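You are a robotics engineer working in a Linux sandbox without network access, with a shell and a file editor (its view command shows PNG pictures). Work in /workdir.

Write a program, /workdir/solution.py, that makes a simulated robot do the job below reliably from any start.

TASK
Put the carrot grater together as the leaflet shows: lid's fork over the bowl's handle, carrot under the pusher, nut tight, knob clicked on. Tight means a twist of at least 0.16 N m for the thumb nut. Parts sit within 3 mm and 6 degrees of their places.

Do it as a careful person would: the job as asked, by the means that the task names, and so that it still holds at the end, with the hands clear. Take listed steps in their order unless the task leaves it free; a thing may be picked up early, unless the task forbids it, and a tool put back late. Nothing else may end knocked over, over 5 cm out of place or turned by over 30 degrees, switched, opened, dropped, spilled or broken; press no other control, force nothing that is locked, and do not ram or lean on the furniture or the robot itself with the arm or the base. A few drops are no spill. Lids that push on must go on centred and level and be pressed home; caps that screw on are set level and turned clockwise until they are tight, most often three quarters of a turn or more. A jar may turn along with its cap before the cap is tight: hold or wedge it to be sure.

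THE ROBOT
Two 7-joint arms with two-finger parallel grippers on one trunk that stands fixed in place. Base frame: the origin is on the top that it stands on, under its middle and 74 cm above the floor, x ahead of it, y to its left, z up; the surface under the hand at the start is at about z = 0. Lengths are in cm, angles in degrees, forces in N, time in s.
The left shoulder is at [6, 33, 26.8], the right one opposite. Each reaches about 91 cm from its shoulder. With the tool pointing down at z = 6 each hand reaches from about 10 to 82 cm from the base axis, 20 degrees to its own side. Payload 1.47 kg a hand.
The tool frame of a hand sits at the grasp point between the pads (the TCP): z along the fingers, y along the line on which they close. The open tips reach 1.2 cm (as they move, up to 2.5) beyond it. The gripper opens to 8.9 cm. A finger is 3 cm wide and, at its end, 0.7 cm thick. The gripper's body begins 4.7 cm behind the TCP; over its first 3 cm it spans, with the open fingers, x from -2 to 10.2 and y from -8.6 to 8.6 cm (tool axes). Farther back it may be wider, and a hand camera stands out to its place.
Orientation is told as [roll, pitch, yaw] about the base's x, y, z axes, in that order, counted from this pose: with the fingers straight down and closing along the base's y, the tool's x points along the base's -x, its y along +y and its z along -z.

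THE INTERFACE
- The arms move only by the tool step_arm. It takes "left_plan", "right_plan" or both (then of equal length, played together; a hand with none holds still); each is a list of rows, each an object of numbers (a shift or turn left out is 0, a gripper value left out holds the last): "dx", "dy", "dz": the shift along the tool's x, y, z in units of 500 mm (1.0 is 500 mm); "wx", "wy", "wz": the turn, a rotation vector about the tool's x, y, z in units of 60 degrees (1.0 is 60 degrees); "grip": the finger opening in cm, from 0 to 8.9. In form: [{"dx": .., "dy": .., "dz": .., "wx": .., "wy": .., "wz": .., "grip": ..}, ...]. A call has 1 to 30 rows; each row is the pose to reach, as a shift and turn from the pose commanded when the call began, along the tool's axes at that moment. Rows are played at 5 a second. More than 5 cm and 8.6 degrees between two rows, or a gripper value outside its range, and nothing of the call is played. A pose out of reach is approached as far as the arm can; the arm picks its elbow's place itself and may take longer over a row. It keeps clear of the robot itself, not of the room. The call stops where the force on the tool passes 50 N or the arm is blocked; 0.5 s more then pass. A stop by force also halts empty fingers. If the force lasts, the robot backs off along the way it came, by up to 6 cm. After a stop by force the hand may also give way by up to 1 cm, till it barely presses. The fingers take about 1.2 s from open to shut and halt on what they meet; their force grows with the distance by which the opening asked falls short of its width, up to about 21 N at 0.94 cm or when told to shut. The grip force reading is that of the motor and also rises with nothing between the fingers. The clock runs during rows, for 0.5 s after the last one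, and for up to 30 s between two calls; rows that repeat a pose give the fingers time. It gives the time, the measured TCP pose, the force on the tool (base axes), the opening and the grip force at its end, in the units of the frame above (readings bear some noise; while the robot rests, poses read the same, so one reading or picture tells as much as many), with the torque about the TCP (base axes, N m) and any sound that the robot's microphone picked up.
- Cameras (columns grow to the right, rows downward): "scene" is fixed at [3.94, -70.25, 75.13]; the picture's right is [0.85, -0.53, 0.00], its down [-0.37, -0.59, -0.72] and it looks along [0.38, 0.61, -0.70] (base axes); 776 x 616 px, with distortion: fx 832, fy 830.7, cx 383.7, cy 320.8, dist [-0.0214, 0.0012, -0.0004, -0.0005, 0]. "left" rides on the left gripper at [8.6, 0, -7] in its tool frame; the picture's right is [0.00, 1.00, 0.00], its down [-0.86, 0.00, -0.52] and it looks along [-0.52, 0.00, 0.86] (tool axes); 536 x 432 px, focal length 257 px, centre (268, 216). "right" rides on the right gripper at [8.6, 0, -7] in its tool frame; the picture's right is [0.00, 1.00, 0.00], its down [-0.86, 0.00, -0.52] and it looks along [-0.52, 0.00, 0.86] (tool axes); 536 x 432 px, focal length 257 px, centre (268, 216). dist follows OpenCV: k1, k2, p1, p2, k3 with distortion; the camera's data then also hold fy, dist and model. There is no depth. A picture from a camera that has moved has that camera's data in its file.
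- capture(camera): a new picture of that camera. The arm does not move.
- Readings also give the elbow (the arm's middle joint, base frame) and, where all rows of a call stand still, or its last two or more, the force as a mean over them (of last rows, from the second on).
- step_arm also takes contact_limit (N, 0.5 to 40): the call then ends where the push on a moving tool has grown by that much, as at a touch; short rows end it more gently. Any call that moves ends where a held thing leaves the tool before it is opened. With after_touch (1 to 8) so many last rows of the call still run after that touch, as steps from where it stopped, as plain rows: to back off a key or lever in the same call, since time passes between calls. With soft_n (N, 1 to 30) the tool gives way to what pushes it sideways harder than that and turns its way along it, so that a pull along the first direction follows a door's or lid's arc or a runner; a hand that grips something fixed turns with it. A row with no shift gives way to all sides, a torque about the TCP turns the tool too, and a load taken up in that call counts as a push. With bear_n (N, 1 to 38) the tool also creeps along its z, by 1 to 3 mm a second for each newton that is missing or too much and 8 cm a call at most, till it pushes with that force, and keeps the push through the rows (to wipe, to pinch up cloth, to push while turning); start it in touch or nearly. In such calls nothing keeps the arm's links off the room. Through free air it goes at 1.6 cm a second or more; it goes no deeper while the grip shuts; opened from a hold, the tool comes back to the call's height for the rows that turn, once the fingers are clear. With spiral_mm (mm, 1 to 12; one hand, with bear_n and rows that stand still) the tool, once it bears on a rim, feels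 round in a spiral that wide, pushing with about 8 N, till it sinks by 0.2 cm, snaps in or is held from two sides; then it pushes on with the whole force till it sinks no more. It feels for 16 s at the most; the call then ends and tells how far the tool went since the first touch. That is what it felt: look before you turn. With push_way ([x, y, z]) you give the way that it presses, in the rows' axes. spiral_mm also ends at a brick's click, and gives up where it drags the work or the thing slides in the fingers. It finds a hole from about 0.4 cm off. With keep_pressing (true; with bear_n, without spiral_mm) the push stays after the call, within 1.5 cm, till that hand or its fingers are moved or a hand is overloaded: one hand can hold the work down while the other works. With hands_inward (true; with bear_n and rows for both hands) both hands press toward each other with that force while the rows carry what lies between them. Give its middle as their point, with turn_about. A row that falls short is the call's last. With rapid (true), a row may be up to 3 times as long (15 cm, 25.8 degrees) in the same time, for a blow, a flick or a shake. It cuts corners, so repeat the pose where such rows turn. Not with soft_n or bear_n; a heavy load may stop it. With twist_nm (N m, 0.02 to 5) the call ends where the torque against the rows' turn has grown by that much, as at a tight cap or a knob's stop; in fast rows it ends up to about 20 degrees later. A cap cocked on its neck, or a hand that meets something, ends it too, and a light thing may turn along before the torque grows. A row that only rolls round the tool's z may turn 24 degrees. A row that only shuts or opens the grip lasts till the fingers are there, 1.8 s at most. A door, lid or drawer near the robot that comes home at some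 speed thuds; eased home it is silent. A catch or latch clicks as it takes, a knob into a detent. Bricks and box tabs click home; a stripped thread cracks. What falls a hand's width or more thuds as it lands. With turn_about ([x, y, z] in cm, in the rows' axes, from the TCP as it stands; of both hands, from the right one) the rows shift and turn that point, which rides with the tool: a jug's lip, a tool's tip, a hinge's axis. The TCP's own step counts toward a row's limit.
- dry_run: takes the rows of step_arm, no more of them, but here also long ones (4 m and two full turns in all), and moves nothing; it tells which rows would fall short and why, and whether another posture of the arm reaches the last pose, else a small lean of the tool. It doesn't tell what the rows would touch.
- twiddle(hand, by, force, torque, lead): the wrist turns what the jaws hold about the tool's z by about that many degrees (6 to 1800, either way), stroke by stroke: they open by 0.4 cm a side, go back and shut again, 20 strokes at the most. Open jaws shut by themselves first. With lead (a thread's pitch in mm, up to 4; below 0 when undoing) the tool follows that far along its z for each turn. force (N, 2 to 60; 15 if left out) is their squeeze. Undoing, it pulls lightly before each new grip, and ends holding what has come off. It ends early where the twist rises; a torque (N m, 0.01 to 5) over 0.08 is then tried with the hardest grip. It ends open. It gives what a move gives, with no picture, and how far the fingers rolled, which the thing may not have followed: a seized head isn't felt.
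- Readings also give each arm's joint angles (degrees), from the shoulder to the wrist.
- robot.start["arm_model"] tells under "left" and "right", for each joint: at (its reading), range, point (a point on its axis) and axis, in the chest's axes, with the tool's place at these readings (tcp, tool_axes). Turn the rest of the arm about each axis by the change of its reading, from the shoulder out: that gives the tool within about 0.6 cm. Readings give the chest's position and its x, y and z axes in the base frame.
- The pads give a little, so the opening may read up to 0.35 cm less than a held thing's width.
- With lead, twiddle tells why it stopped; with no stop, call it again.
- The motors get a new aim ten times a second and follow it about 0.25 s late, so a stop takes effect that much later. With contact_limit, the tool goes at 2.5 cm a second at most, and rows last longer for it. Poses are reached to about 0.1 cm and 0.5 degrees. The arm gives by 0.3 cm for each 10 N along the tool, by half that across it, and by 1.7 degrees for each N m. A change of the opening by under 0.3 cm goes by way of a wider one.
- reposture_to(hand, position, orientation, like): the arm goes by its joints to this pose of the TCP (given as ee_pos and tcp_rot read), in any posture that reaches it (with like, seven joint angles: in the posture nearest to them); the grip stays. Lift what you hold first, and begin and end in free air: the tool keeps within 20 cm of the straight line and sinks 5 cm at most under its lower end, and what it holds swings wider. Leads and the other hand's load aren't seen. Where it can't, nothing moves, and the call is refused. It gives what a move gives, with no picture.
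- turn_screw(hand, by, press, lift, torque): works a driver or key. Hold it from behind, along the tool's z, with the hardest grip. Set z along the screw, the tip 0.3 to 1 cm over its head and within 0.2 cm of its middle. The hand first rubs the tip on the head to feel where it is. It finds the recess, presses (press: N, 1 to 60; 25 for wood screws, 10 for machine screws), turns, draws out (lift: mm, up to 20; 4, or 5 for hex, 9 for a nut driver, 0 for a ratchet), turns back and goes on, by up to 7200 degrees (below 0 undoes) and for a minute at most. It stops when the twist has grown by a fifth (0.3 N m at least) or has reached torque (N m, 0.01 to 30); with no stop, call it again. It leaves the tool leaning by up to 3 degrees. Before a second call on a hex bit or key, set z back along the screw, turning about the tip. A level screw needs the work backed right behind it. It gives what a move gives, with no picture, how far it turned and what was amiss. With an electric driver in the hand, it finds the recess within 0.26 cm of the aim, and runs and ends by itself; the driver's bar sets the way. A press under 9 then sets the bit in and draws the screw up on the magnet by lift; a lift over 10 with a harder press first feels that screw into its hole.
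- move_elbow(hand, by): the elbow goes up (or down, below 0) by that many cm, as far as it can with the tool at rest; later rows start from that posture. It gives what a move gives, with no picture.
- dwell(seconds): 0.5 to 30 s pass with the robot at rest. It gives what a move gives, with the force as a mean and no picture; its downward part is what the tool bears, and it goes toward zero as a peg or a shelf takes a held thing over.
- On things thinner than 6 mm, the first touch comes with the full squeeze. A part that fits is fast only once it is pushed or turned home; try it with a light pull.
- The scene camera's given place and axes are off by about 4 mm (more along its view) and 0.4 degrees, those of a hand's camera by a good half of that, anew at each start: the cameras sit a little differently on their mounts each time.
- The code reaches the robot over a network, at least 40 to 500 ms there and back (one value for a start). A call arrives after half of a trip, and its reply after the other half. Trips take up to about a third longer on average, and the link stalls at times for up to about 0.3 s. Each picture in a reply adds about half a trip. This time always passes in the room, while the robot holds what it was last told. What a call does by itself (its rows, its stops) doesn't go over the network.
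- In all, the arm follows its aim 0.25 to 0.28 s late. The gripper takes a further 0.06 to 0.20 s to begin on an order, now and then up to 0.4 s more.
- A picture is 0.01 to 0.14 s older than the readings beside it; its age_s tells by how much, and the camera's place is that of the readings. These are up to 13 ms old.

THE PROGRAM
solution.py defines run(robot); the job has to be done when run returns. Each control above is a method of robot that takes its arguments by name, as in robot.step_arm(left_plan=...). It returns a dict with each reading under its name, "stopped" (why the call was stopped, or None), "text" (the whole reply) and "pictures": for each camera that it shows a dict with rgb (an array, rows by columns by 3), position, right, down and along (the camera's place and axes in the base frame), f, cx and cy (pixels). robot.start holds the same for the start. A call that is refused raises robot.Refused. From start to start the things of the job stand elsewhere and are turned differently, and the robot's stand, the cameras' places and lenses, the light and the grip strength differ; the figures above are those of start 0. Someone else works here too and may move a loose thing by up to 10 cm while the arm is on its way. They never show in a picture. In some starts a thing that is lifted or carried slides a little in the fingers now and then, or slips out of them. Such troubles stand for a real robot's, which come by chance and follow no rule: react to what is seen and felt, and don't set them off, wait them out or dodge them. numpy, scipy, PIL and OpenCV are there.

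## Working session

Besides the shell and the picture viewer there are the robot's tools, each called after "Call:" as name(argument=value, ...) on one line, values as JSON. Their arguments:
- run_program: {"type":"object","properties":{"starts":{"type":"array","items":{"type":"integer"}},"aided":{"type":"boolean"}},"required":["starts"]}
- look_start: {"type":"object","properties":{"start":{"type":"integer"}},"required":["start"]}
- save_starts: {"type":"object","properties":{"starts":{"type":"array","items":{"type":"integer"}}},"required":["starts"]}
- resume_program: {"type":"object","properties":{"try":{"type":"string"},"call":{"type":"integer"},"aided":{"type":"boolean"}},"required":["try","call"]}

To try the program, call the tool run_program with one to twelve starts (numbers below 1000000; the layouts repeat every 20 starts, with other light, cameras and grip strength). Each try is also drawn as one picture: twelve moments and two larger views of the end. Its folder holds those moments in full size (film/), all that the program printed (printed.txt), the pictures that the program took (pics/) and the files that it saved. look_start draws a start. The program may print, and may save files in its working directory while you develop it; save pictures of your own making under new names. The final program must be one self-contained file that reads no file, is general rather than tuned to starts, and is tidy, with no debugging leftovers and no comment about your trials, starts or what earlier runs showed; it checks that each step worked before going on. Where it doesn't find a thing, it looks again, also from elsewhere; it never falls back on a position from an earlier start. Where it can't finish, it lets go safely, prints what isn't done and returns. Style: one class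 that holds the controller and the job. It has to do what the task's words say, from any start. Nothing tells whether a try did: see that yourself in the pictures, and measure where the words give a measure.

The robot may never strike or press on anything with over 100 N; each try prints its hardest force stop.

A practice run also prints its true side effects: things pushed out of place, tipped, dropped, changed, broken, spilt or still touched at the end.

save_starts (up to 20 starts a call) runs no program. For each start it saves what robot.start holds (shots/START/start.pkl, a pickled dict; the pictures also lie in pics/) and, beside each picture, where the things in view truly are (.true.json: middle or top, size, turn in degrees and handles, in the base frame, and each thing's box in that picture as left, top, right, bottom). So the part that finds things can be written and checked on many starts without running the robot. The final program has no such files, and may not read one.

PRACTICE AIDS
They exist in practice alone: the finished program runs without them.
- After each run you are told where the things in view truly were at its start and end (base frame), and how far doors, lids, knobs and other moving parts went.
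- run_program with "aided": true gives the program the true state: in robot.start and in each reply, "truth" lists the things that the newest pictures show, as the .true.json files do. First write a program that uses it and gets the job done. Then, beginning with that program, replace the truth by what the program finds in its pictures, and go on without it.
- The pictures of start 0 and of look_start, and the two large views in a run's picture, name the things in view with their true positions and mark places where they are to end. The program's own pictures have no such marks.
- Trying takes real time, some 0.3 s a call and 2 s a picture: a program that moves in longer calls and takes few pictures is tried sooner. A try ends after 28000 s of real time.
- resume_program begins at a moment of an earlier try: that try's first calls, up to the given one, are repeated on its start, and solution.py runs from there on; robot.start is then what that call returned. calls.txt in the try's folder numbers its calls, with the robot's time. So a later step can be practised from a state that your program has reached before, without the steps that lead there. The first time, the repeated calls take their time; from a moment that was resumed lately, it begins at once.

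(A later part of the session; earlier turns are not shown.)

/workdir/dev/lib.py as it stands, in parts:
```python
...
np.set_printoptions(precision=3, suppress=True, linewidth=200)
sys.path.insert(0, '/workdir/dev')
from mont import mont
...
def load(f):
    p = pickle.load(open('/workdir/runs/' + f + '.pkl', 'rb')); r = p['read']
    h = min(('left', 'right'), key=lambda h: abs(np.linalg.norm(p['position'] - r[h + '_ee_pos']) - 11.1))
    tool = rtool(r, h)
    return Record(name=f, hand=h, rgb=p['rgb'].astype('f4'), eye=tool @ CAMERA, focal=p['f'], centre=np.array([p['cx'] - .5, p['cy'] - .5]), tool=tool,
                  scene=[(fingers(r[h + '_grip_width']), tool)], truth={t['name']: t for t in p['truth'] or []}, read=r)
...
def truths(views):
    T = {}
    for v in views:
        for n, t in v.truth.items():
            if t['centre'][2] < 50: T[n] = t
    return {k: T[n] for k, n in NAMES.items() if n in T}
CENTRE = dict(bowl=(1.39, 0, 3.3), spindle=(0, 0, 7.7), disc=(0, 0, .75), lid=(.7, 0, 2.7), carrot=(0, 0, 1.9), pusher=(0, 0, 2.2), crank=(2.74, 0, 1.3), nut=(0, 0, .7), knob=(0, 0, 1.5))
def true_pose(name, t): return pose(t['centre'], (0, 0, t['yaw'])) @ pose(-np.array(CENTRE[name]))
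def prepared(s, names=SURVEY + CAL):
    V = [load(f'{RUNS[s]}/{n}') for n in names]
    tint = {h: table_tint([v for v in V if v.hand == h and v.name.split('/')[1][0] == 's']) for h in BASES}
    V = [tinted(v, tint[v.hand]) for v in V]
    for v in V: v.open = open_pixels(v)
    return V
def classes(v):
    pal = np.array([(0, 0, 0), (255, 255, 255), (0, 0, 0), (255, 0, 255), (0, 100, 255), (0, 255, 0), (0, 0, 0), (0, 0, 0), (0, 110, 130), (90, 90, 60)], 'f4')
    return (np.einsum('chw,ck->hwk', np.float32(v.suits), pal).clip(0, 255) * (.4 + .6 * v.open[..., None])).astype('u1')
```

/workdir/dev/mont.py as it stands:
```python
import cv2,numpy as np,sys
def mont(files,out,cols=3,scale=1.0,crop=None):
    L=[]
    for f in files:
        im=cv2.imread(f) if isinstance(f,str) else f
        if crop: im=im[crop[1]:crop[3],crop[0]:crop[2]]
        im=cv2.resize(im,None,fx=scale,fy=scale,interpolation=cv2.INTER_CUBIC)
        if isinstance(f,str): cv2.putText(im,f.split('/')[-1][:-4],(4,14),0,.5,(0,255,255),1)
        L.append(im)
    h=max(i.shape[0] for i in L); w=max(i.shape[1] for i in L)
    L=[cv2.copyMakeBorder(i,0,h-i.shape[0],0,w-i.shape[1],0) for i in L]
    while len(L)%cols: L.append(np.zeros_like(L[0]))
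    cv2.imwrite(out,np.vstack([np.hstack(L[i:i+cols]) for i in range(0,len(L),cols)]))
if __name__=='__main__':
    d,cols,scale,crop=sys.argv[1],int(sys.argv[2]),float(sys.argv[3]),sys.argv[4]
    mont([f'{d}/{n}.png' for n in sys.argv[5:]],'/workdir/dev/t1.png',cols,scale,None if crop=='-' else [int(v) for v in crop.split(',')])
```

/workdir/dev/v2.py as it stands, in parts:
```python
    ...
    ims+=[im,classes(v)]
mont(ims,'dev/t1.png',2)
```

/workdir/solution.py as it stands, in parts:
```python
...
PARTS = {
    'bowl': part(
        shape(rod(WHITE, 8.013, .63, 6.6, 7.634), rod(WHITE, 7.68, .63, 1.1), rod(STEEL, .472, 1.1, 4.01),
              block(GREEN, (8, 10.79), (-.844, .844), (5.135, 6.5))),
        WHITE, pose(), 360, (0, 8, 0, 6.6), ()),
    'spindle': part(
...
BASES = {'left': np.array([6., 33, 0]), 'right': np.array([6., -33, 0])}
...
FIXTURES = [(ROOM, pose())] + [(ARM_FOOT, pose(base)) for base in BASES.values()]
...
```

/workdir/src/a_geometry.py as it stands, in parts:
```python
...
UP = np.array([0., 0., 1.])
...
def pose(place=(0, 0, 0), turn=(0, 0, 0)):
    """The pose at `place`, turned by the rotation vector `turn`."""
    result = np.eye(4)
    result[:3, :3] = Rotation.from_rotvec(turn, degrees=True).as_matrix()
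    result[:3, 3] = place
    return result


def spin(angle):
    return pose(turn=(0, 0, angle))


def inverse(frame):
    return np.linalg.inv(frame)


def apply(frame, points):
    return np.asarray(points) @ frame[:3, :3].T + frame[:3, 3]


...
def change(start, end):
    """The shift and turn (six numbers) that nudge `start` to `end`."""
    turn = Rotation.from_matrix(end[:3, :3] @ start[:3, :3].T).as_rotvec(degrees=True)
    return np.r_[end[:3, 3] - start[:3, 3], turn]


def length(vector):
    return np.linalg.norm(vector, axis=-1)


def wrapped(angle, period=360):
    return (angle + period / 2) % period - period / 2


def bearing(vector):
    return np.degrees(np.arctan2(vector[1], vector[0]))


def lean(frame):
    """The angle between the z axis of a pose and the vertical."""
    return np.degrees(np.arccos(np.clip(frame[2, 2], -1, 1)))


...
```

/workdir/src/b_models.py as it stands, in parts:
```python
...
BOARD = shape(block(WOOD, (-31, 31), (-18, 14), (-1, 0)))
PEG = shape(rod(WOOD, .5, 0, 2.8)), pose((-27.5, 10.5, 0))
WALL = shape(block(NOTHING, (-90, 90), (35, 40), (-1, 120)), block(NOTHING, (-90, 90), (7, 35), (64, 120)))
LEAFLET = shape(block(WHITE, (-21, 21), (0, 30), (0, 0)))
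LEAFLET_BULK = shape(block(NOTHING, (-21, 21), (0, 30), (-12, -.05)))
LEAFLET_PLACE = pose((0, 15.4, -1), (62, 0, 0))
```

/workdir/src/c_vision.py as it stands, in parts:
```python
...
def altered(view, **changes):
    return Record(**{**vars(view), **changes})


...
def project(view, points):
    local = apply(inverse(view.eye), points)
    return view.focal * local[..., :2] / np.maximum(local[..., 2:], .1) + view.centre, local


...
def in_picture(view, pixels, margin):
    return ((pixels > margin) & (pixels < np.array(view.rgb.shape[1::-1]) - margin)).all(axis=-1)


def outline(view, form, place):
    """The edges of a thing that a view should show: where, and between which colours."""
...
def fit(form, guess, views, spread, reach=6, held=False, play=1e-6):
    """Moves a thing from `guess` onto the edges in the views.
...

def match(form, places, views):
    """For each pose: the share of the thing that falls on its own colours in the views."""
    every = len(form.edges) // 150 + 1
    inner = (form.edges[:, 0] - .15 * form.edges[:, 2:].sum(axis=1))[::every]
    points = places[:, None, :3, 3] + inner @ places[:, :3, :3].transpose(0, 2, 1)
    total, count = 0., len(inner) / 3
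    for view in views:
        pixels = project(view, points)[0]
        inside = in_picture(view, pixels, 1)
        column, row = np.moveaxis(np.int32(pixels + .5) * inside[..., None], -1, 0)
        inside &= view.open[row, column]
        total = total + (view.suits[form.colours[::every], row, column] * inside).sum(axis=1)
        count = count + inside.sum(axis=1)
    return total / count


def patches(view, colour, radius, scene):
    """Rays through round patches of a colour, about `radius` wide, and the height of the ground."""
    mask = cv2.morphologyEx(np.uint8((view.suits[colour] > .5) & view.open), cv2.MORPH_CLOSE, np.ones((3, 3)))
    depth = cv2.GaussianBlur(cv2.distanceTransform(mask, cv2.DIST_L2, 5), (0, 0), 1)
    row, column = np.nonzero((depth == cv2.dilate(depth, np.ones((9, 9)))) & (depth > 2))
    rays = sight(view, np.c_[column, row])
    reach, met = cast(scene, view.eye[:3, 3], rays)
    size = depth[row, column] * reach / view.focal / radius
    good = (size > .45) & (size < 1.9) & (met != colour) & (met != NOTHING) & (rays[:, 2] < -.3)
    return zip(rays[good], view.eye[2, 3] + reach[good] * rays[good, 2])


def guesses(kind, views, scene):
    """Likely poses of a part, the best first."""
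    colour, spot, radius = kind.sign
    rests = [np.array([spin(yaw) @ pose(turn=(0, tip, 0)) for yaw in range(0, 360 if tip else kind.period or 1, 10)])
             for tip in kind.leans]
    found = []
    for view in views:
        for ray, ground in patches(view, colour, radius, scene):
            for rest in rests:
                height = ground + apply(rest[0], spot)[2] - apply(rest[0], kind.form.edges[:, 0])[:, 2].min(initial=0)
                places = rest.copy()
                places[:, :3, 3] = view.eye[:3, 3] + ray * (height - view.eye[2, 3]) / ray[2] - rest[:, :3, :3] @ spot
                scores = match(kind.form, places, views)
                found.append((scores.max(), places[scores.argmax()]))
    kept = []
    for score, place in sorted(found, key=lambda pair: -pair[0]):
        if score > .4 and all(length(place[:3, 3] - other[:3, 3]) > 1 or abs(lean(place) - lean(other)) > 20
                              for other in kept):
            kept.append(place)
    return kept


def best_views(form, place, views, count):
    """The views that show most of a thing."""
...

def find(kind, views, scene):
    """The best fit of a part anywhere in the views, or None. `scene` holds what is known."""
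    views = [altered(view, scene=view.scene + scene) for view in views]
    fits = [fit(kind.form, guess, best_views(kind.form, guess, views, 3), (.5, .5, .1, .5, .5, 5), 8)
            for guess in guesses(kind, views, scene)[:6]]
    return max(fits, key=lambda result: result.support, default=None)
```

```bash
cd /workdir && python3 - <<'E'
s=open('src/c_vision.py').read()
a=s.index('def match('); b=s.index('def patches(')
s=s[:a]+'''def match(kind, places, views):
    """For each pose: how well a part covers its own colours in the views, and stands out from them."""
    form, every = kind.form, len(kind.form.edges) // 150 + 1
    inner = (form.edges[:, 0] - .15 * form.edges[:, 2:].sum(axis=1))[::every]
    points = places[:, None, :3, 3] + inner @ places[:, :3, :3].transpose(0, 2, 1)
    around = np.array([spin(angle)[:2, 0] for angle in range(0, 360, 15)])
    colours = np.r_[form.colours[::every], [kind.sign[0]] * len(around)]
    weights = np.r_[[1 / len(inner)] * len(inner), [-.6 / len(around)] * len(around)]
    total, count = 0., .3
    for view in views:
        pixels = project(view, points)[0]
        halo = np.take_along_axis(pixels, (pixels @ around.T).argmax(axis=1)[..., None], 1) + 5 * around
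        pixels = np.concatenate([pixels, halo], axis=1)
        inside = in_picture(view, pixels, 1)
        column, row = np.moveaxis(np.int32(pixels + .5) * inside[..., None], -1, 0)
        inside &= view.open[row, column]
        total = total + (view.suits[colours, row, column] * inside) @ weights
        count = count + inside @ np.maximum(weights, 0)
    return total / count


'''+s[b:]
s=s.replace("match(kind.form, places, views)","match(kind, places, views)").replace("score > .4","score > .2")
s=s.replace("(.5, .5, .1, .5, .5, 5), 8)","(.5, .5, .1, .01, .01, 5), 8)")
open('src/c_vision.py','w').write(s)
E
cat > dev/v1.py <<'E'
import sys; sys.path.insert(0,'/workdir/dev')
from lib import *
np.set_printoptions(precision=2)
out={}
for s in [int(a) for a in sys.argv[1:]] or range(20):
    t0=time.time(); V=prepared(s); T=truths(V); t1=time.time()
    S=V[:8]; C=V[8:]
    b=find(PARTS["bowl"],S[:4],[(TOP,pose(UP))]); t2=time.time()
    tb=true_pose('bowl',T['bowl']); k=[0,1,2,5]
    line_=f'{s} {change(tb,b.pose)[k]} {b.support:.2f}'
    R={}
    for h in BASES:
        W=[v for v in C if v.hand==h]
        r=fit(PARTS['bowl'].form,b.pose,W,(1,1,.3,.01,.01,5),14,play=.3); R[h]=r
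        line_+=f' | {change(tb,r.pose)[k]} {r.support:.2f}'
    print(line_)
    out[s]=R
pickle.dump({s:{h:(r.pose,r.remount) for h,r in R.items()} for s,R in out.items()},open('/tmp/cal.pkl','wb'))
E
python3 dev/v1.py
```

```text
0 [  -0.34   -0.22   -0.1  -101.72] 0.39 | [  -0.02    0.04   -0.04 -100.16] 0.71 | [ -0.03   0.02  -0.04 -99.14] 0.69
1 [  0.26  -0.06   0.15 -98.  ] 0.34 | [ -0.02   0.02  -0.03 -98.24] 0.68 | [ -0.02  -0.    -0.15 -96.38] 0.68
2 [ 0.18 -0.02  0.03  0.64] 0.50 | [-0.03  0.02 -0.05  0.18] 0.78 | [-0.03  0.02 -0.09 -0.14] 0.79
3 [ 0.09  0.17 -0.24 -0.05] 0.52 | [-0.02  0.02 -0.03 -0.11] 0.80 | [-0.04 -0.   -0.01  0.54] 0.78
4 [  -0.05    0.1    -0.51 -112.09] 0.42 | [  -0.04    0.02   -0.07 -110.36] 0.69 | [  -0.01    0.03   -0.12 -113.03] 0.69
5 [ 0.19  0.22  0.25 -0.02] 0.46 | [-0.02 -0.   -0.05 -0.11] 0.82 | [-0.01  0.01 -0.1  -0.3 ] 0.78
6 [ 0.06  0.03 -0.5  -0.26] 0.45 | [-0.05  0.08  0.01  1.13] 0.78 | [-0.02  0.03 -0.07  0.22] 0.80
7 [-0.2   0.14 -0.42 -0.24] 0.39 | [-0.02  0.01 -0.05  0.31] 0.82 | [-0.02  0.01 -0.02 -0.07] 0.79
8 [ 1.13  1.04  0.13 -7.1 ] 0.15 | [ 0.37  0.16 -0.08 -2.35] 0.43 | [ 0.45  0.3  -0.45 -2.54] 0.32
9 [-0.27 -0.16 -0.55  0.1 ] 0.39 | [-0.    0.03 -0.03  0.53] 0.80 | [-0.02  0.03 -0.05 -0.25] 0.78
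10 [-0.05  0.16 -0.31 -0.12] 0.47 | [-0.    0.03  0.03  0.01] 0.81 | [-0.02  0.03 -0.02  0.59] 0.80
11 [ 0.04  0.19 -0.14 -0.  ] 0.54 | [-0.03  0.04 -0.01 -0.15] 0.76 | [-0.01  0.04 -0.07 -0.09] 0.78
12 [ 0.03  0.29 -0.13 -0.11] 0.52 | [-0.01  0.02 -0.07 -0.2 ] 0.80 | [-0.02  0.04 -0.11 -0.12] 0.80
13 [ 0.05 -0.05 -0.41  0.08] 0.51 | [-0.    0.04  0.01 -0.06] 0.82 | [-0.02  0.04 -0.09  0.26] 0.80
14 [  0.21   0.4   -0.52 -63.48] 0.21 | [ -0.03   0.01  -0.08 -65.37] 0.71 | [ -0.03  -0.01  -0.07 -65.25] 0.64
15 [0.13 0.26 0.3  0.37] 0.49 | [-0.02 -0.   -0.11  0.16] 0.78 | [-0.02  0.01 -0.06  0.03] 0.79
16 [   0.03    0.04    0.01 -127.04] 0.43 | [  -0.03    0.01    0.03 -128.35] 0.71 | [  -0.02    0.02   -0.08 -127.17] 0.71
17 [ 0.   -0.01  0.08  0.19] 0.45 | [-0.02  0.03 -0.04  0.14] 0.81 | [-0.02  0.03 -0.05 -0.11] 0.77
18 [   0.08    0.15   -0.26 -100.79] 0.37 | [  -0.02    0.04   -0.03 -102.73] 0.72 | [  -0.03    0.03   -0.04 -102.61] 0.71
19 [-0.09  0.1   0.35 -0.34] 0.49 | [-0.04  0.04 -0.06  0.14] 0.79 | [-0.03  0.04 -0.04  0.15] 0.79
```

```bash
cd /workdir && python3 - <<'E'
s=open('src/c_vision.py').read()
s=s.replace("""    weights = np.r_[[1 / len(inner)] * len(inner), [-.6 / len(around)] * len(around)]
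""","""    weights = np.bincount(form.colours[::every])[form.colours[::every]] ** -.7
    weights = np.r_[weights / weights.sum(), [-.6 / len(around)] * len(around)]
""")
a=s.index('def find(')
s=s[:a]+'''def settle(kind, guess, views):
    """Fits a part that rests on something, near a guess."""
    views = best_views(kind.form, guess, views, 3)
    result = fit(kind.form, guess, views, (.7, .7, .1, .01, .01, 5), 10)
    if kind.period == 360:
        turned = np.array([result.pose @ spin(angle) for angle in range(0, 360, 5)])
        result = fit(kind.form, turned[match(kind, turned, views).argmax()], views, (.3, .3, .1, .01, .01, 5))
    tipped = fit(kind.form, result.pose, views, (.3, .3, .3, 4, 4, 5))
    return tipped if tipped.support > 1.15 * result.support else result


def find(kind, views, scene):
    """The best fit of a part anywhere in the views, or None. `scene` holds what is known."""
    views = [altered(view, scene=view.scene + scene) for view in views]
    fits = [settle(kind, guess, views) for guess in guesses(kind, views, scene)[:5]]
    return max(fits, key=lambda result: result.support, default=None)
'''
open('src/c_vision.py','w').write(s)
E
sed -i 's/W=\[v for v in C if v.hand==h\]/W=[v for v in V if v.hand==h]/' dev/v1.py;  python3 dev/v1.py
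```

```text
0 [-0.46 -0.33 -0.15 -0.14] 0.48 | [-0.12 -0.05 -0.11 -0.27] 0.71 | [-0.13 -0.07 -0.03 -0.28] 0.71
1 [ 0.05 -0.14  0.14 -0.38] 0.45 | [-0.19 -0.06 -0.19 -0.46] 0.62 | [-0.18 -0.07 -0.12 -0.48] 0.68
2 [ 0.13 -0.07  0.01  0.39] 0.50 | [-0.08 -0.02 -0.08 -0.09] 0.73 | [-0.08 -0.02 -0.12 -0.05] 0.77
3 [ 0.09  0.17 -0.24 -0.04] 0.52 | [-0.02  0.02 -0.05 -0.03] 0.77 | [-0.03  0.01 -0.02  0.07] 0.76
4 [-0.09  0.12 -0.55 -0.  ] 0.50 | [-0.04  0.03 -0.08  0.18] 0.77 | [-0.01  0.02 -0.14  0.16] 0.77
5 [ 0.19  0.22  0.26 -0.03] 0.46 | [-0.01 -0.   -0.06  0.01] 0.78 | [-0.01  0.01 -0.14  0.04] 0.75
6 [ 0.06  0.03 -0.51 -0.27] 0.45 | [-0.04  0.07  0.02 -0.07] 0.74 | [-0.02  0.03 -0.11  0.03] 0.77
7 [-0.2   0.14 -0.42 -0.26] 0.39 | [-0.02  0.01 -0.06  0.08] 0.79 | [-0.02  0.01 -0.08  0.09] 0.77
8 [-0.19  0.2   0.04  0.01] 0.41 | [-0.09 -0.   -0.03 -0.15] 0.71 | [-0.09 -0.03 -0.04 -0.1 ] 0.71
9 [-0.27 -0.15 -0.56  0.11] 0.39 | [-0.    0.03 -0.04  0.03] 0.78 | [-0.02  0.02 -0.09  0.05] 0.74
10 [-0.05  0.16 -0.31 -0.24] 0.47 | [-0.    0.03  0.    0.16] 0.77 | [-0.    0.03 -0.07  0.06] 0.76
11 [ 0.04  0.2  -0.15  0.  ] 0.54 | [-0.03  0.04 -0.02 -0.03] 0.76 | [-0.01  0.04 -0.08  0.04] 0.78
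12 [ 0.03  0.29 -0.13 -0.11] 0.52 | [-0.02  0.02 -0.09 -0.06] 0.77 | [-0.02  0.04 -0.11  0.11] 0.79
13 [ 0.05 -0.06 -0.42  0.07] 0.51 | [-0.    0.04 -0.02  0.05] 0.78 | [-0.01  0.03 -0.13  0.13] 0.75
14 [-0.    0.17 -0.27  0.1 ] 0.51 | [-0.02  0.01 -0.09  0.03] 0.78 | [-0.03 -0.   -0.12  0.02] 0.72
15 [0.13 0.25 0.32 0.32] 0.49 | [-0.03 -0.   -0.13 -0.06] 0.77 | [-0.01  0.01 -0.09 -0.01] 0.79
16 [ 0.04  0.04  0.04 -0.09] 0.46 | [-0.02  0.01  0.01 -0.03] 0.79 | [-0.01  0.02 -0.1   0.04] 0.81
17 [ 0.   -0.01  0.08  0.21] 0.45 | [-0.02  0.03 -0.06 -0.07] 0.79 | [-0.02  0.03 -0.07  0.11] 0.75
18 [-0.01  0.12 -0.27 -0.14] 0.51 | [-0.02  0.04 -0.06 -0.01] 0.79 | [-0.02  0.03 -0.05  0.09] 0.78
19 [-0.09  0.1   0.35 -0.35] 0.49 | [-0.03  0.03 -0.08 -0.01] 0.76 | [-0.02  0.04 -0.09 -0.01] 0.76
```

```bash
cd /workdir && cat >> dev/lib.py <<'E'
def upright(p): return pose(p[:3, 3], (0, 0, bearing(p[:2, 0])))
def calibrated(s):
    import os
    f = f'/tmp/cal{s}.pkl'; V = prepared(s)
    if not os.path.exists(f):
        b = upright(find(PARTS["bowl"], V[:4], [(TOP, pose(UP))]).pose); M = {}
        for h in ('right', 'left'):
            r = fit(PARTS['bowl'].form, b, [v for v in V if v.hand == h], (1, 1, .3, .01, .01, 5), 14, play=.3); M[h] = r.remount; b = upright(r.pose)
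        pickle.dump((b, M), open(f, 'wb'))
    b, M = pickle.load(open(f, 'rb'))
    return [altered(v, eye=v.eye @ M[v.hand]) for v in V], b, M
E
cat > dev/v3.py <<'E'
import sys; sys.path.insert(0,'/workdir/dev')
from lib import *
np.set_printoptions(precision=2)
ims=[]
for s in [int(a) for a in sys.argv[1:]] or range(20):
    V,b,M=calibrated(s); T=truths(V); S=V[:8]
    bd=fit(BOARD,b,S,(2,2,.05,.01,.01,2),14)
    lf=fit(LEAFLET,b@LEAFLET_PLACE,S,(2,4,.3,.5,3,2),30)
    print(s,change(true_pose('bowl',T['bowl']),b)[[0,1,2,5]],'board',change(pose(),inverse(b)@bd.pose),round(bd.support,2),'leaf',change(LEAFLET_PLACE,inverse(b)@lf.pose),round(lf.support,2), T['leaflet']['centre'][:2]-b[:2,3],T['leaflet']['yaw'])
    for v in (S[0],S[5],S[1]):
        im=v.rgb[...,::-1].astype('u1').copy()
        for f,p in ((BOARD,bd.pose),(LEAFLET,lf.pose),(PEG[0],bd.pose@PEG[1]),(WALL,b))+tuple(FIXTURES):
            for q in outline(v,f,p).pixels: cv2.circle(im,tuple(q.round().astype(int)),1,(255,0,255),-1)
        ims.append(im)
mont(ims[:9],'dev/t1.png',3)
E
python3 dev/v3.py 0 8 19
```

```text
0 [-0.02  0.04 -0.06 -0.08] board [ 0.05  0.01  0.05  0.    0.   -0.04] 0.48 leaf [ 0.09  0.27  0.99 -1.46 -0.31  0.29] 0.72 [25.02 -0.03] -90.0
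8 [-0.02  0.04 -0.01 -0.02] board [ 0.   -0.01 -0.06  0.01 -0.01  0.03] 0.61 leaf [-1.32  0.6   0.11  2.35  0.81  0.57] 0.43 [25.42  4.77] -89.0
19 [-0.03  0.03 -0.08 -0.02] board [ 0.08  0.01 -0.02  0.    0.    0.02] 0.63 leaf [-0.19  0.41  0.54  0.   -0.24 -1.24] 0.38 [25.13  5.38] -90.0
```

View /workdir/dev/t1.png

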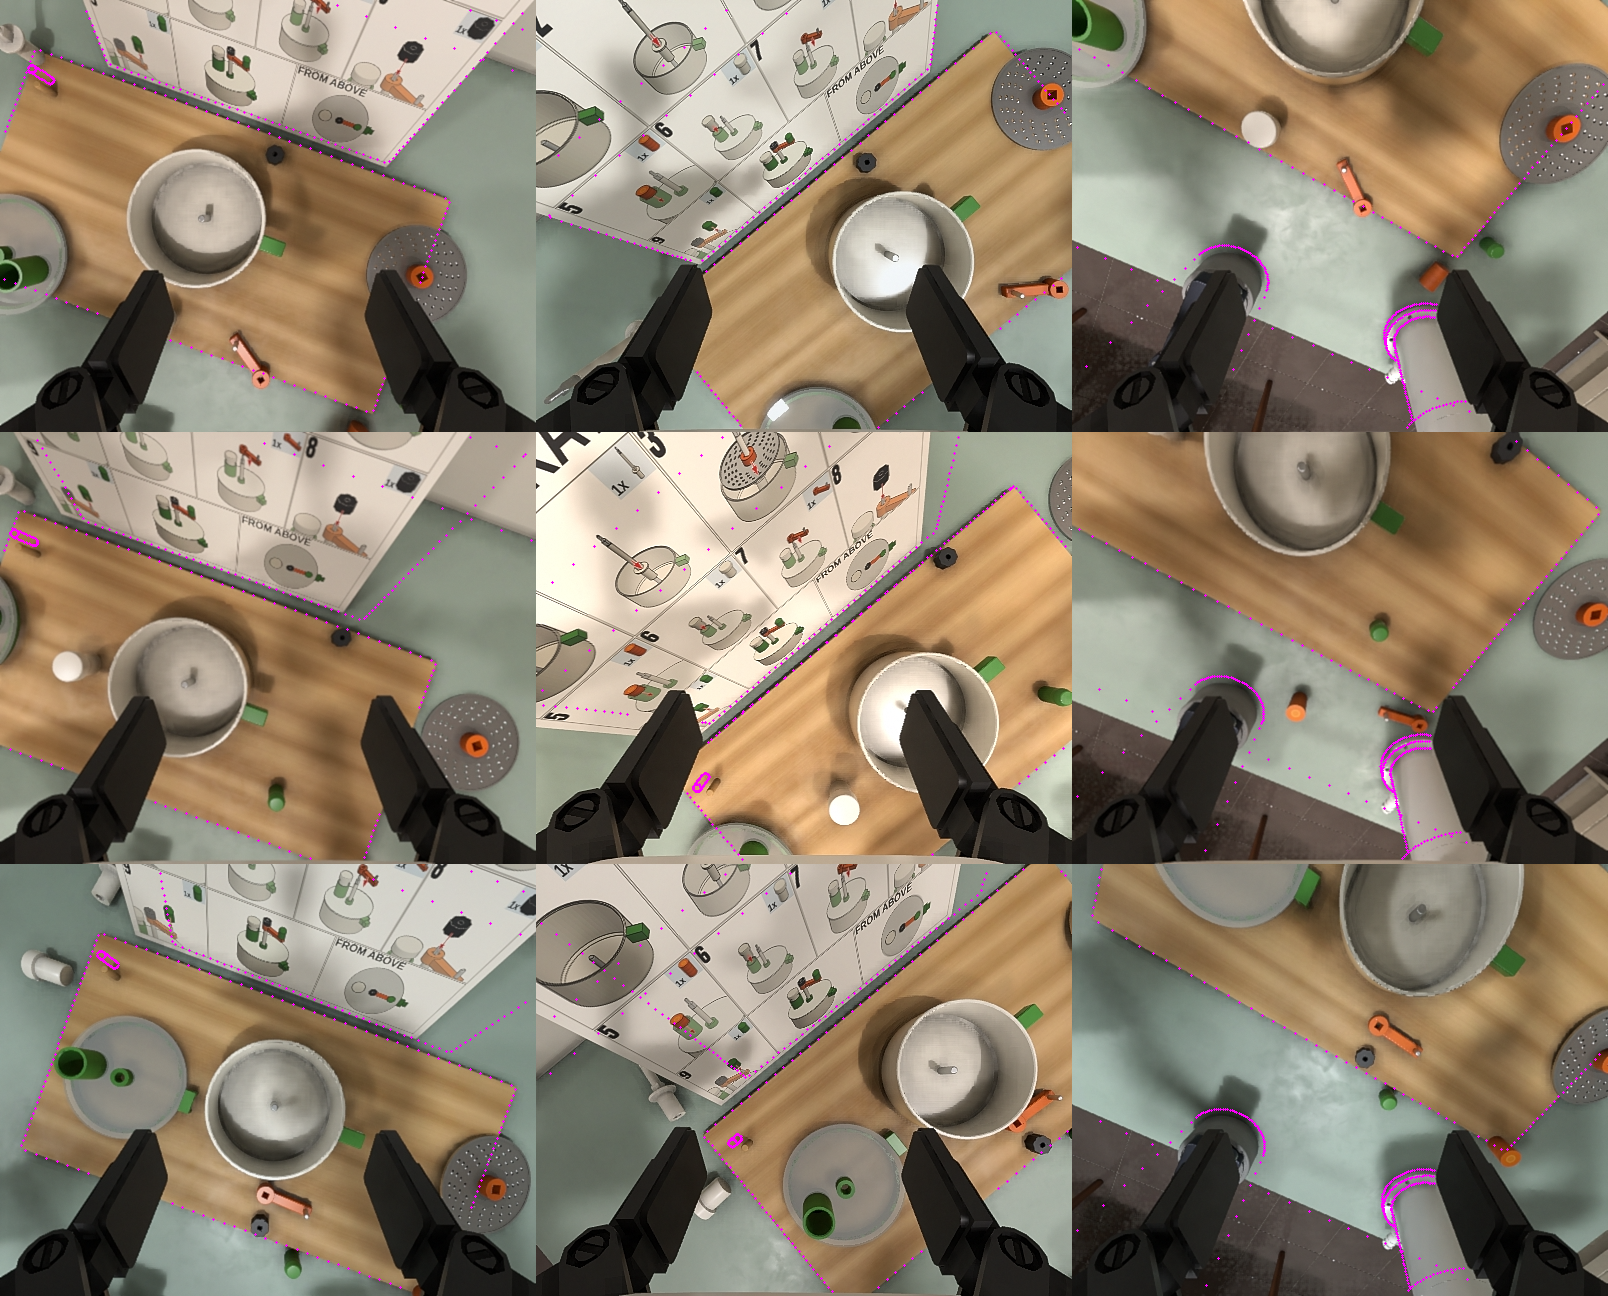

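```bash
cd /workdir && cat > dev/v3.py <<'E'
import sys; sys.path.insert(0,'/workdir/dev')
from lib import *
np.set_printoptions(precision=2)
for s in [int(a) for a in sys.argv[1:]] or range(20):
    V,b,M=calibrated(s); T=truths(V); S=V[:8]
    pg=max((fit(PEG[0],b@pose((dx,dy,0))@PEG[1],best_views(PEG[0],b@PEG[1],V,3),(1,1,.05,.01,.01,.01),8) for dx in (0,1) for dy in (-1,0)),key=lambda r:r.support)
    t0=time.time(); W=best_views(LEAFLET,b@LEAFLET_PLACE,S,3)
    lf=max((fit(LEAFLET,b@pose((dx,0.3,.5))@LEAFLET_PLACE,W,(1,2,.3,.1,2,2),14) for dx in (-6,-4,-2,0,2,4,6)),key=lambda r:r.support)
    print(s,'peg',(inverse(b)@pg.pose)[:3,3],round(pg.support,2),'leaf',change(LEAFLET_PLACE,inverse(b)@lf.pose),round(lf.support,2), T['leaflet']['centre'][:2]-b[:2,3],T['leaflet']['yaw'],round(time.time()-t0,1))
E
python3 dev/v3.py 0 1 2 3 4 5 6 7 8 12 16 19
```

```text
0 peg [-26.49   8.97   0.05] 0.64 leaf [ 0.34  0.47  0.54 -2.8  -0.13 -0.13] 0.74 [25.02 -0.03] -90.0 0.8
1 peg [-26.52   8.97  -0.01] 0.62 leaf [ 1.17  1.    1.17 -1.78 -0.11 -0.42] 0.69 [25.73 -1.21] -90.0 0.5
2 peg [-26.6    9.     0.01] 0.51 leaf [-0.04  0.43  0.81 -0.68  0.11  0.14] 0.71 [25.03 -0.01] -90.0 0.8
3 peg [-26.47   8.99  -0.02] 0.55 leaf [ 0.46  0.59  0.2  -1.97  0.03  0.02] 0.73 [25.02 -0.01] -90.0 0.5
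4 peg [-26.43   9.07   0.03] 0.7 leaf [ 0.39  0.54  0.42 -2.89 -0.   -0.23] 0.79 [25.04 -0.02] -90.0 0.5
5 peg [-26.52   9.03   0.03] 0.67 leaf [ 0.    0.46  0.69 -0.75  0.04  0.14] 0.77 [25.01  0.01] -90.0 0.7
6 peg [-26.57   9.02   0.09] 0.56 leaf [-0.14  0.48  0.47 -2.36  0.15  0.47] 0.72 [25.04 -0.06] -90.0 0.5
7 peg [-26.54   9.12   0.03] 0.69 leaf [ 1.31  0.68  1.09 -1.26 -0.07  0.4 ] 0.72 [25.32 -1.2 ] -89.0 0.5
8 peg [-26.45   9.03   0.02] 0.67 leaf [-3.96  0.66  0.72 -1.    0.46  2.1 ] 0.67 [25.42  4.77] -89.0 0.8
12 peg [-26.49   9.    -0.02] 0.62 leaf [ 1.14  0.99  1.23 -1.81 -0.06 -0.95] 0.76 [25.62 -1.31] -91.0 0.5
16 peg [-26.47   9.06   0.09] 0.6 leaf [-0.    0.32  1.17 -1.67 -0.07  0.09] 0.76 [25.02 -0.  ] -90.0 0.5
19 peg [-26.55   9.03   0.01] 0.7 leaf [-5.75  0.65  0.54 -2.81  0.06  0.2 ] 0.79 [25.13  5.38] -90.0 0.7
```

```bash
cd /workdir && sed -i 's/pose((-27.5, 10.5, 0))/pose((-26.5, 9, 0))/; s/LEAFLET_PLACE = .*/LEAFLET_PLACE = pose((0, 15.9, -.4), (60, 0, 0))/' src/b_models.py && cat >> dev/lib.py <<'E'
def room(s):
    V, b, M = calibrated(s)
    W = best_views(LEAFLET, b @ LEAFLET_PLACE, V[:8], 3)
    lf = max((fit(LEAFLET, b @ pose((dx, 0, 0)) @ LEAFLET_PLACE, W, (1, 2, .3, .1, .5, 2), 14) for dx in range(-6, 7, 2)), key=lambda r: r.support)
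    scene = FIXTURES + [(BOARD, b), (PEG[0], b @ PEG[1]), (WALL, b), (LEAFLET_BULK, lf.pose), (PARTS['bowl'].form, b)]
    return V, b, M, scene
def err(name, p, t):
    c = apply(p, CENTRE[name]) - t['centre']; k = PARTS[name]
    yaw = wrapped(bearing(p[:2, 0]) - t['yaw'], k.period) if k.period and t['tilt'] < 20 else 0
    return length(c), yaw, lean(p) - t['tilt']
E
cat > dev/v4.py <<'E'
import sys; sys.path.insert(0,'/workdir/dev')
from lib import *
from multiprocessing import Pool
def one(s):
    V,b,M,scene=room(s); T=truths(V); S=V[:8]; o=f'{s:2d}'; t0=time.time(); P={}
    for n in 'lid disc spindle crank pusher carrot knob nut'.split():
        r=find(PARTS[n],S,scene)
        if r is None: o+=f' | {n} NONE'; continue
        scene=scene+[(PARTS[n].form,r.pose)]; e=err(n,r.pose,T[n]); P[n]=r.pose
        bad=e[0]>.35 or abs(e[1])>6 or abs(e[2])>3
        o+=f' | {n[:2]} {r.support:.2f}'+(f' !{e[0]:.1f},{e[1]:.0f},{e[2]:.0f}' if bad else '')
    pickle.dump(P,open(f'/tmp/parts{s}.pkl','wb'))
    return o+f' {time.time()-t0:.0f}s'
if __name__=='__main__':
    with Pool(2) as p:
        for o in p.imap(one,[int(a) for a in sys.argv[1:]] or range(20)): print(o)
E
export OMP_NUM_THREADS=1 OPENBLAS_NUM_THREADS=1; python3 dev/v4.py
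```

```text
 0 | li 0.65 | di 0.76 | sp 0.65 | cr 0.51 | pu 0.67 | ca 0.33 !0.1,0,6 | kn 0.67 | nu 0.74 19s
 1 | li 0.28 !1.9,20,0 | di 0.75 !0.0,-6,-0 | sp 0.63 | cr 0.61 | pu 0.68 !0.3,0,7 | ca 0.50 | kn 0.65 | nu 0.61 22s
 2 | li 0.58 | di 0.84 !0.1,-27,0 | sp 0.59 | cr 0.63 | pu 0.69 | ca 0.67 | kn 0.67 | nu 0.66 !0.0,-8,0 24s
 3 | li 0.56 | di 0.76 | sp 0.59 !0.1,40,0 | cr 0.53 !0.4,0,0 | pu 0.64 | ca 0.28 !0.5,0,7 | kn 0.65 | nu 0.61 19s
 4 | li 0.55 | di 0.70 !0.0,13,-0 | sp 0.62 !0.2,33,0 | cr 0.61 | pu 0.68 | ca 0.58 | kn 0.70 | nu 0.54 16s
 5 | li 0.65 | di 0.75 !0.3,-42,0 | sp 0.68 | cr 0.64 | pu 0.77 | ca 0.58 | kn 0.60 | nu 0.75 13s
 6 | li 0.52 | di 0.74 !0.1,35,0 | sp 0.25 !53.4,42,98 | cr 0.52 | pu 0.71 | ca 0.58 | kn 0.64 | nu 0.67 17s
 7 | li 0.66 | di 0.59 !0.1,27,-0 | sp 0.25 !32.7,0,-98 | cr 0.62 | pu 0.38 !26.8,0,83 | ca 0.44 !0.6,0,7 | kn 0.63 !58.8,0,2 | nu 0.66 !0.0,9,0 19s
 8 | li 0.60 | di 0.75 !0.1,-23,0 | sp 0.69 | cr 0.64 | pu 0.68 | ca 0.71 | kn 0.66 | nu 0.62 15s
 9 | li 0.58 | di 0.78 !0.0,-9,0 | sp 0.65 | cr 0.48 | pu 0.68 | ca 0.47 | kn 0.72 | nu 0.57 !0.1,-22,0 14s
10 | li 0.66 | di 0.81 !0.0,-18,0 | sp 0.67 !0.0,19,0 | cr 0.74 | pu 0.58 | ca 0.46 | kn 0.81 | nu 0.56 20s
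11 | li 0.64 | di 0.71 !0.1,-14,-1 | sp 0.30 !74.5,0,-0 | cr 0.56 !0.4,1,0 | pu 0.64 | ca 0.66 | kn 0.64 | nu 0.62 17s
12 | li 0.56 | di 0.79 | sp 0.69 | cr 0.69 | pu 0.63 | ca 0.69 | kn 0.63 | nu 0.73 19s
13 | li 0.64 | di 0.81 !0.1,-15,0 | sp 0.62 !0.0,-37,0 | cr 0.70 | pu 0.66 | ca 0.41 | kn 0.67 | nu 0.53 !0.0,-8,0 20s
14 | li 0.59 | di 0.71 | sp 0.64 !0.0,-34,0 | cr 0.63 | pu 0.76 | ca 0.66 !0.1,0,6 | kn 0.77 | nu 0.52 !0.1,22,0 19s
15 | li 0.68 | di 0.79 !0.1,16,0 | sp 0.68 !0.1,29,0 | cr 0.65 | pu 0.76 | ca 0.51 | kn 0.71 | nu 0.75 20s
16 | li 0.69 | di 0.71 !0.1,20,0 | sp 0.63 | cr 0.52 | pu 0.65 | ca 0.62 | kn 0.73 | nu 0.61 22s
17 | li 0.53 | di 0.82 | sp 0.25 !62.3,24,98 | cr 0.59 | pu 0.74 | ca 0.62 | kn 0.78 | nu 0.66 20s
18 | li 0.61 | di 0.76 !0.2,6,-0 | sp 0.64 !0.0,33,0 | cr 0.56 | pu 0.72 | ca 0.66 | kn 0.73 | nu 0.61 21s
19 | li 0.72 | di 0.71 !0.1,-9,-1 | sp 0.27 !65.9,0,-0 | cr 0.60 | pu 0.61 | ca 0.61 | kn 0.76 | nu 0.61 20s
```

```bash
cd /workdir && cat > dev/v5.py <<'E'
import sys; sys.path.insert(0,'/workdir/dev')
from lib import *
np.set_printoptions(precision=1)
ims=[]
for a in sys.argv[1:]:
    s,n=a.split(':'); s=int(s)
    V,b,M,scene=room(s); T=truths(V); S=V[:8]; P=pickle.load(open(f'/tmp/parts{s}.pkl','rb'))
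    for m in P:
        if m==n: break
        scene=scene+[(PARTS[m].form,P[m])]
    k=PARTS[n]; S=[altered(v,scene=v.scene+scene) for v in S]
    G=guesses(k,S,scene); c=np.array(T[n]['centre'])
    print(a,c,T[n]['tilt'],len(G),[(i,round(err(n,g,T[n])[0],1),round(lean(g)),match(k,g[None],S)[0].round(2).item()) for i,g in enumerate(G) if i<3 or err(n,g,T[n])[0]<5])
    for v in best_views(k.form,pose(c),S,2):
        im=v.rgb[...,::-1].astype('u1').copy(); cl=classes(v)
        for ray,g in patches(v,k.sign[0],k.sign[2],scene): cv2.circle(cl,tuple(project(v,v.eye[:3,3]+ray)[0].astype(int)),2,(0,0,255),-1)
        p=np.clip(project(v,c)[0].astype(int),90,(536-90,432-90))
        ims+=[i[p[1]-90:p[1]+90,p[0]-90:p[0]+90] for i in (im,cl)]
mont(ims,'dev/t1.png',8,1.1)
E
python3 dev/v5.py 1:lid 6:spindle 7:spindle 11:spindle 17:spindle 19:spindle 7:knob 7:pusher
```

```text
1:lid [38.5 33.3  3.7] 0 8 [(0, np.float64(3.2), 0, 0.39), (1, np.float64(5.4), 0, 0.33), (2, np.float64(6.1), 0, 0.32), (3, np.float64(4.5), 0, 0.31), (4, np.float64(2.4), 0, 0.25)]
6:spindle [52.1 22.5  8.7] 0 86 [(0, np.float64(52.7), 98, 0.76), (1, np.float64(14.7), 0, 0.75), (2, np.float64(54.0), 98, 0.75), (8, np.float64(0.2), 0, 0.72), (14, np.float64(1.1), 0, 0.62), (36, np.float64(1.3), 0, 0.49)]
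7:spindle [51.6 26.8  1.3] 98 88 [(0, np.float64(26.7), 98, 0.72), (1, np.float64(32.5), 0, 0.71), (2, np.float64(21.6), 98, 0.69), (14, np.float64(0.2), 98, 0.59), (36, np.float64(2.1), 98, 0.5)]
11:spindle [49.3 41.2  1.3] 98 96 [(0, np.float64(74.6), 98, 0.75), (1, np.float64(73.8), 98, 0.73), (2, np.float64(74.8), 98, 0.72), (9, np.float64(0.1), 98, 0.65), (11, np.float64(1.1), 98, 0.63), (22, np.float64(2.9), 98, 0.54), (31, np.float64(1.1), 98, 0.52)]
17:spindle [54.9 23.7  7.7] 0 92 [(0, np.float64(62.7), 98, 0.71), (1, np.float64(61.1), 98, 0.7), (2, np.float64(63.1), 98, 0.69), (5, np.float64(0.2), 0, 0.64), (56, np.float64(2.0), 0, 0.35)]
19:spindle [64.7 24.   1.3] 98 77 [(0, np.float64(66.2), 98, 0.72), (1, np.float64(25.9), 98, 0.67), (2, np.float64(66.6), 98, 0.67), (12, np.float64(0.4), 98, 0.61), (19, np.float64(3.7), 98, 0.58)]
7:knob [ 19.5 -45.1   1.5] 0 6 [(0, np.float64(0.4), 0, 0.77), (1, np.float64(0.6), 88, 0.75), (2, np.float64(58.6), 0, 0.72), (4, np.float64(1.2), 0, 0.47), (5, np.float64(2.1), 88, 0.42)]
7:pusher [46.3 -4.5  3.2] 0 102 [(0, np.float64(26.7), 83, 0.67), (1, np.float64(43.0), 83, 0.66), (2, np.float64(27.4), 83, 0.63)]
```

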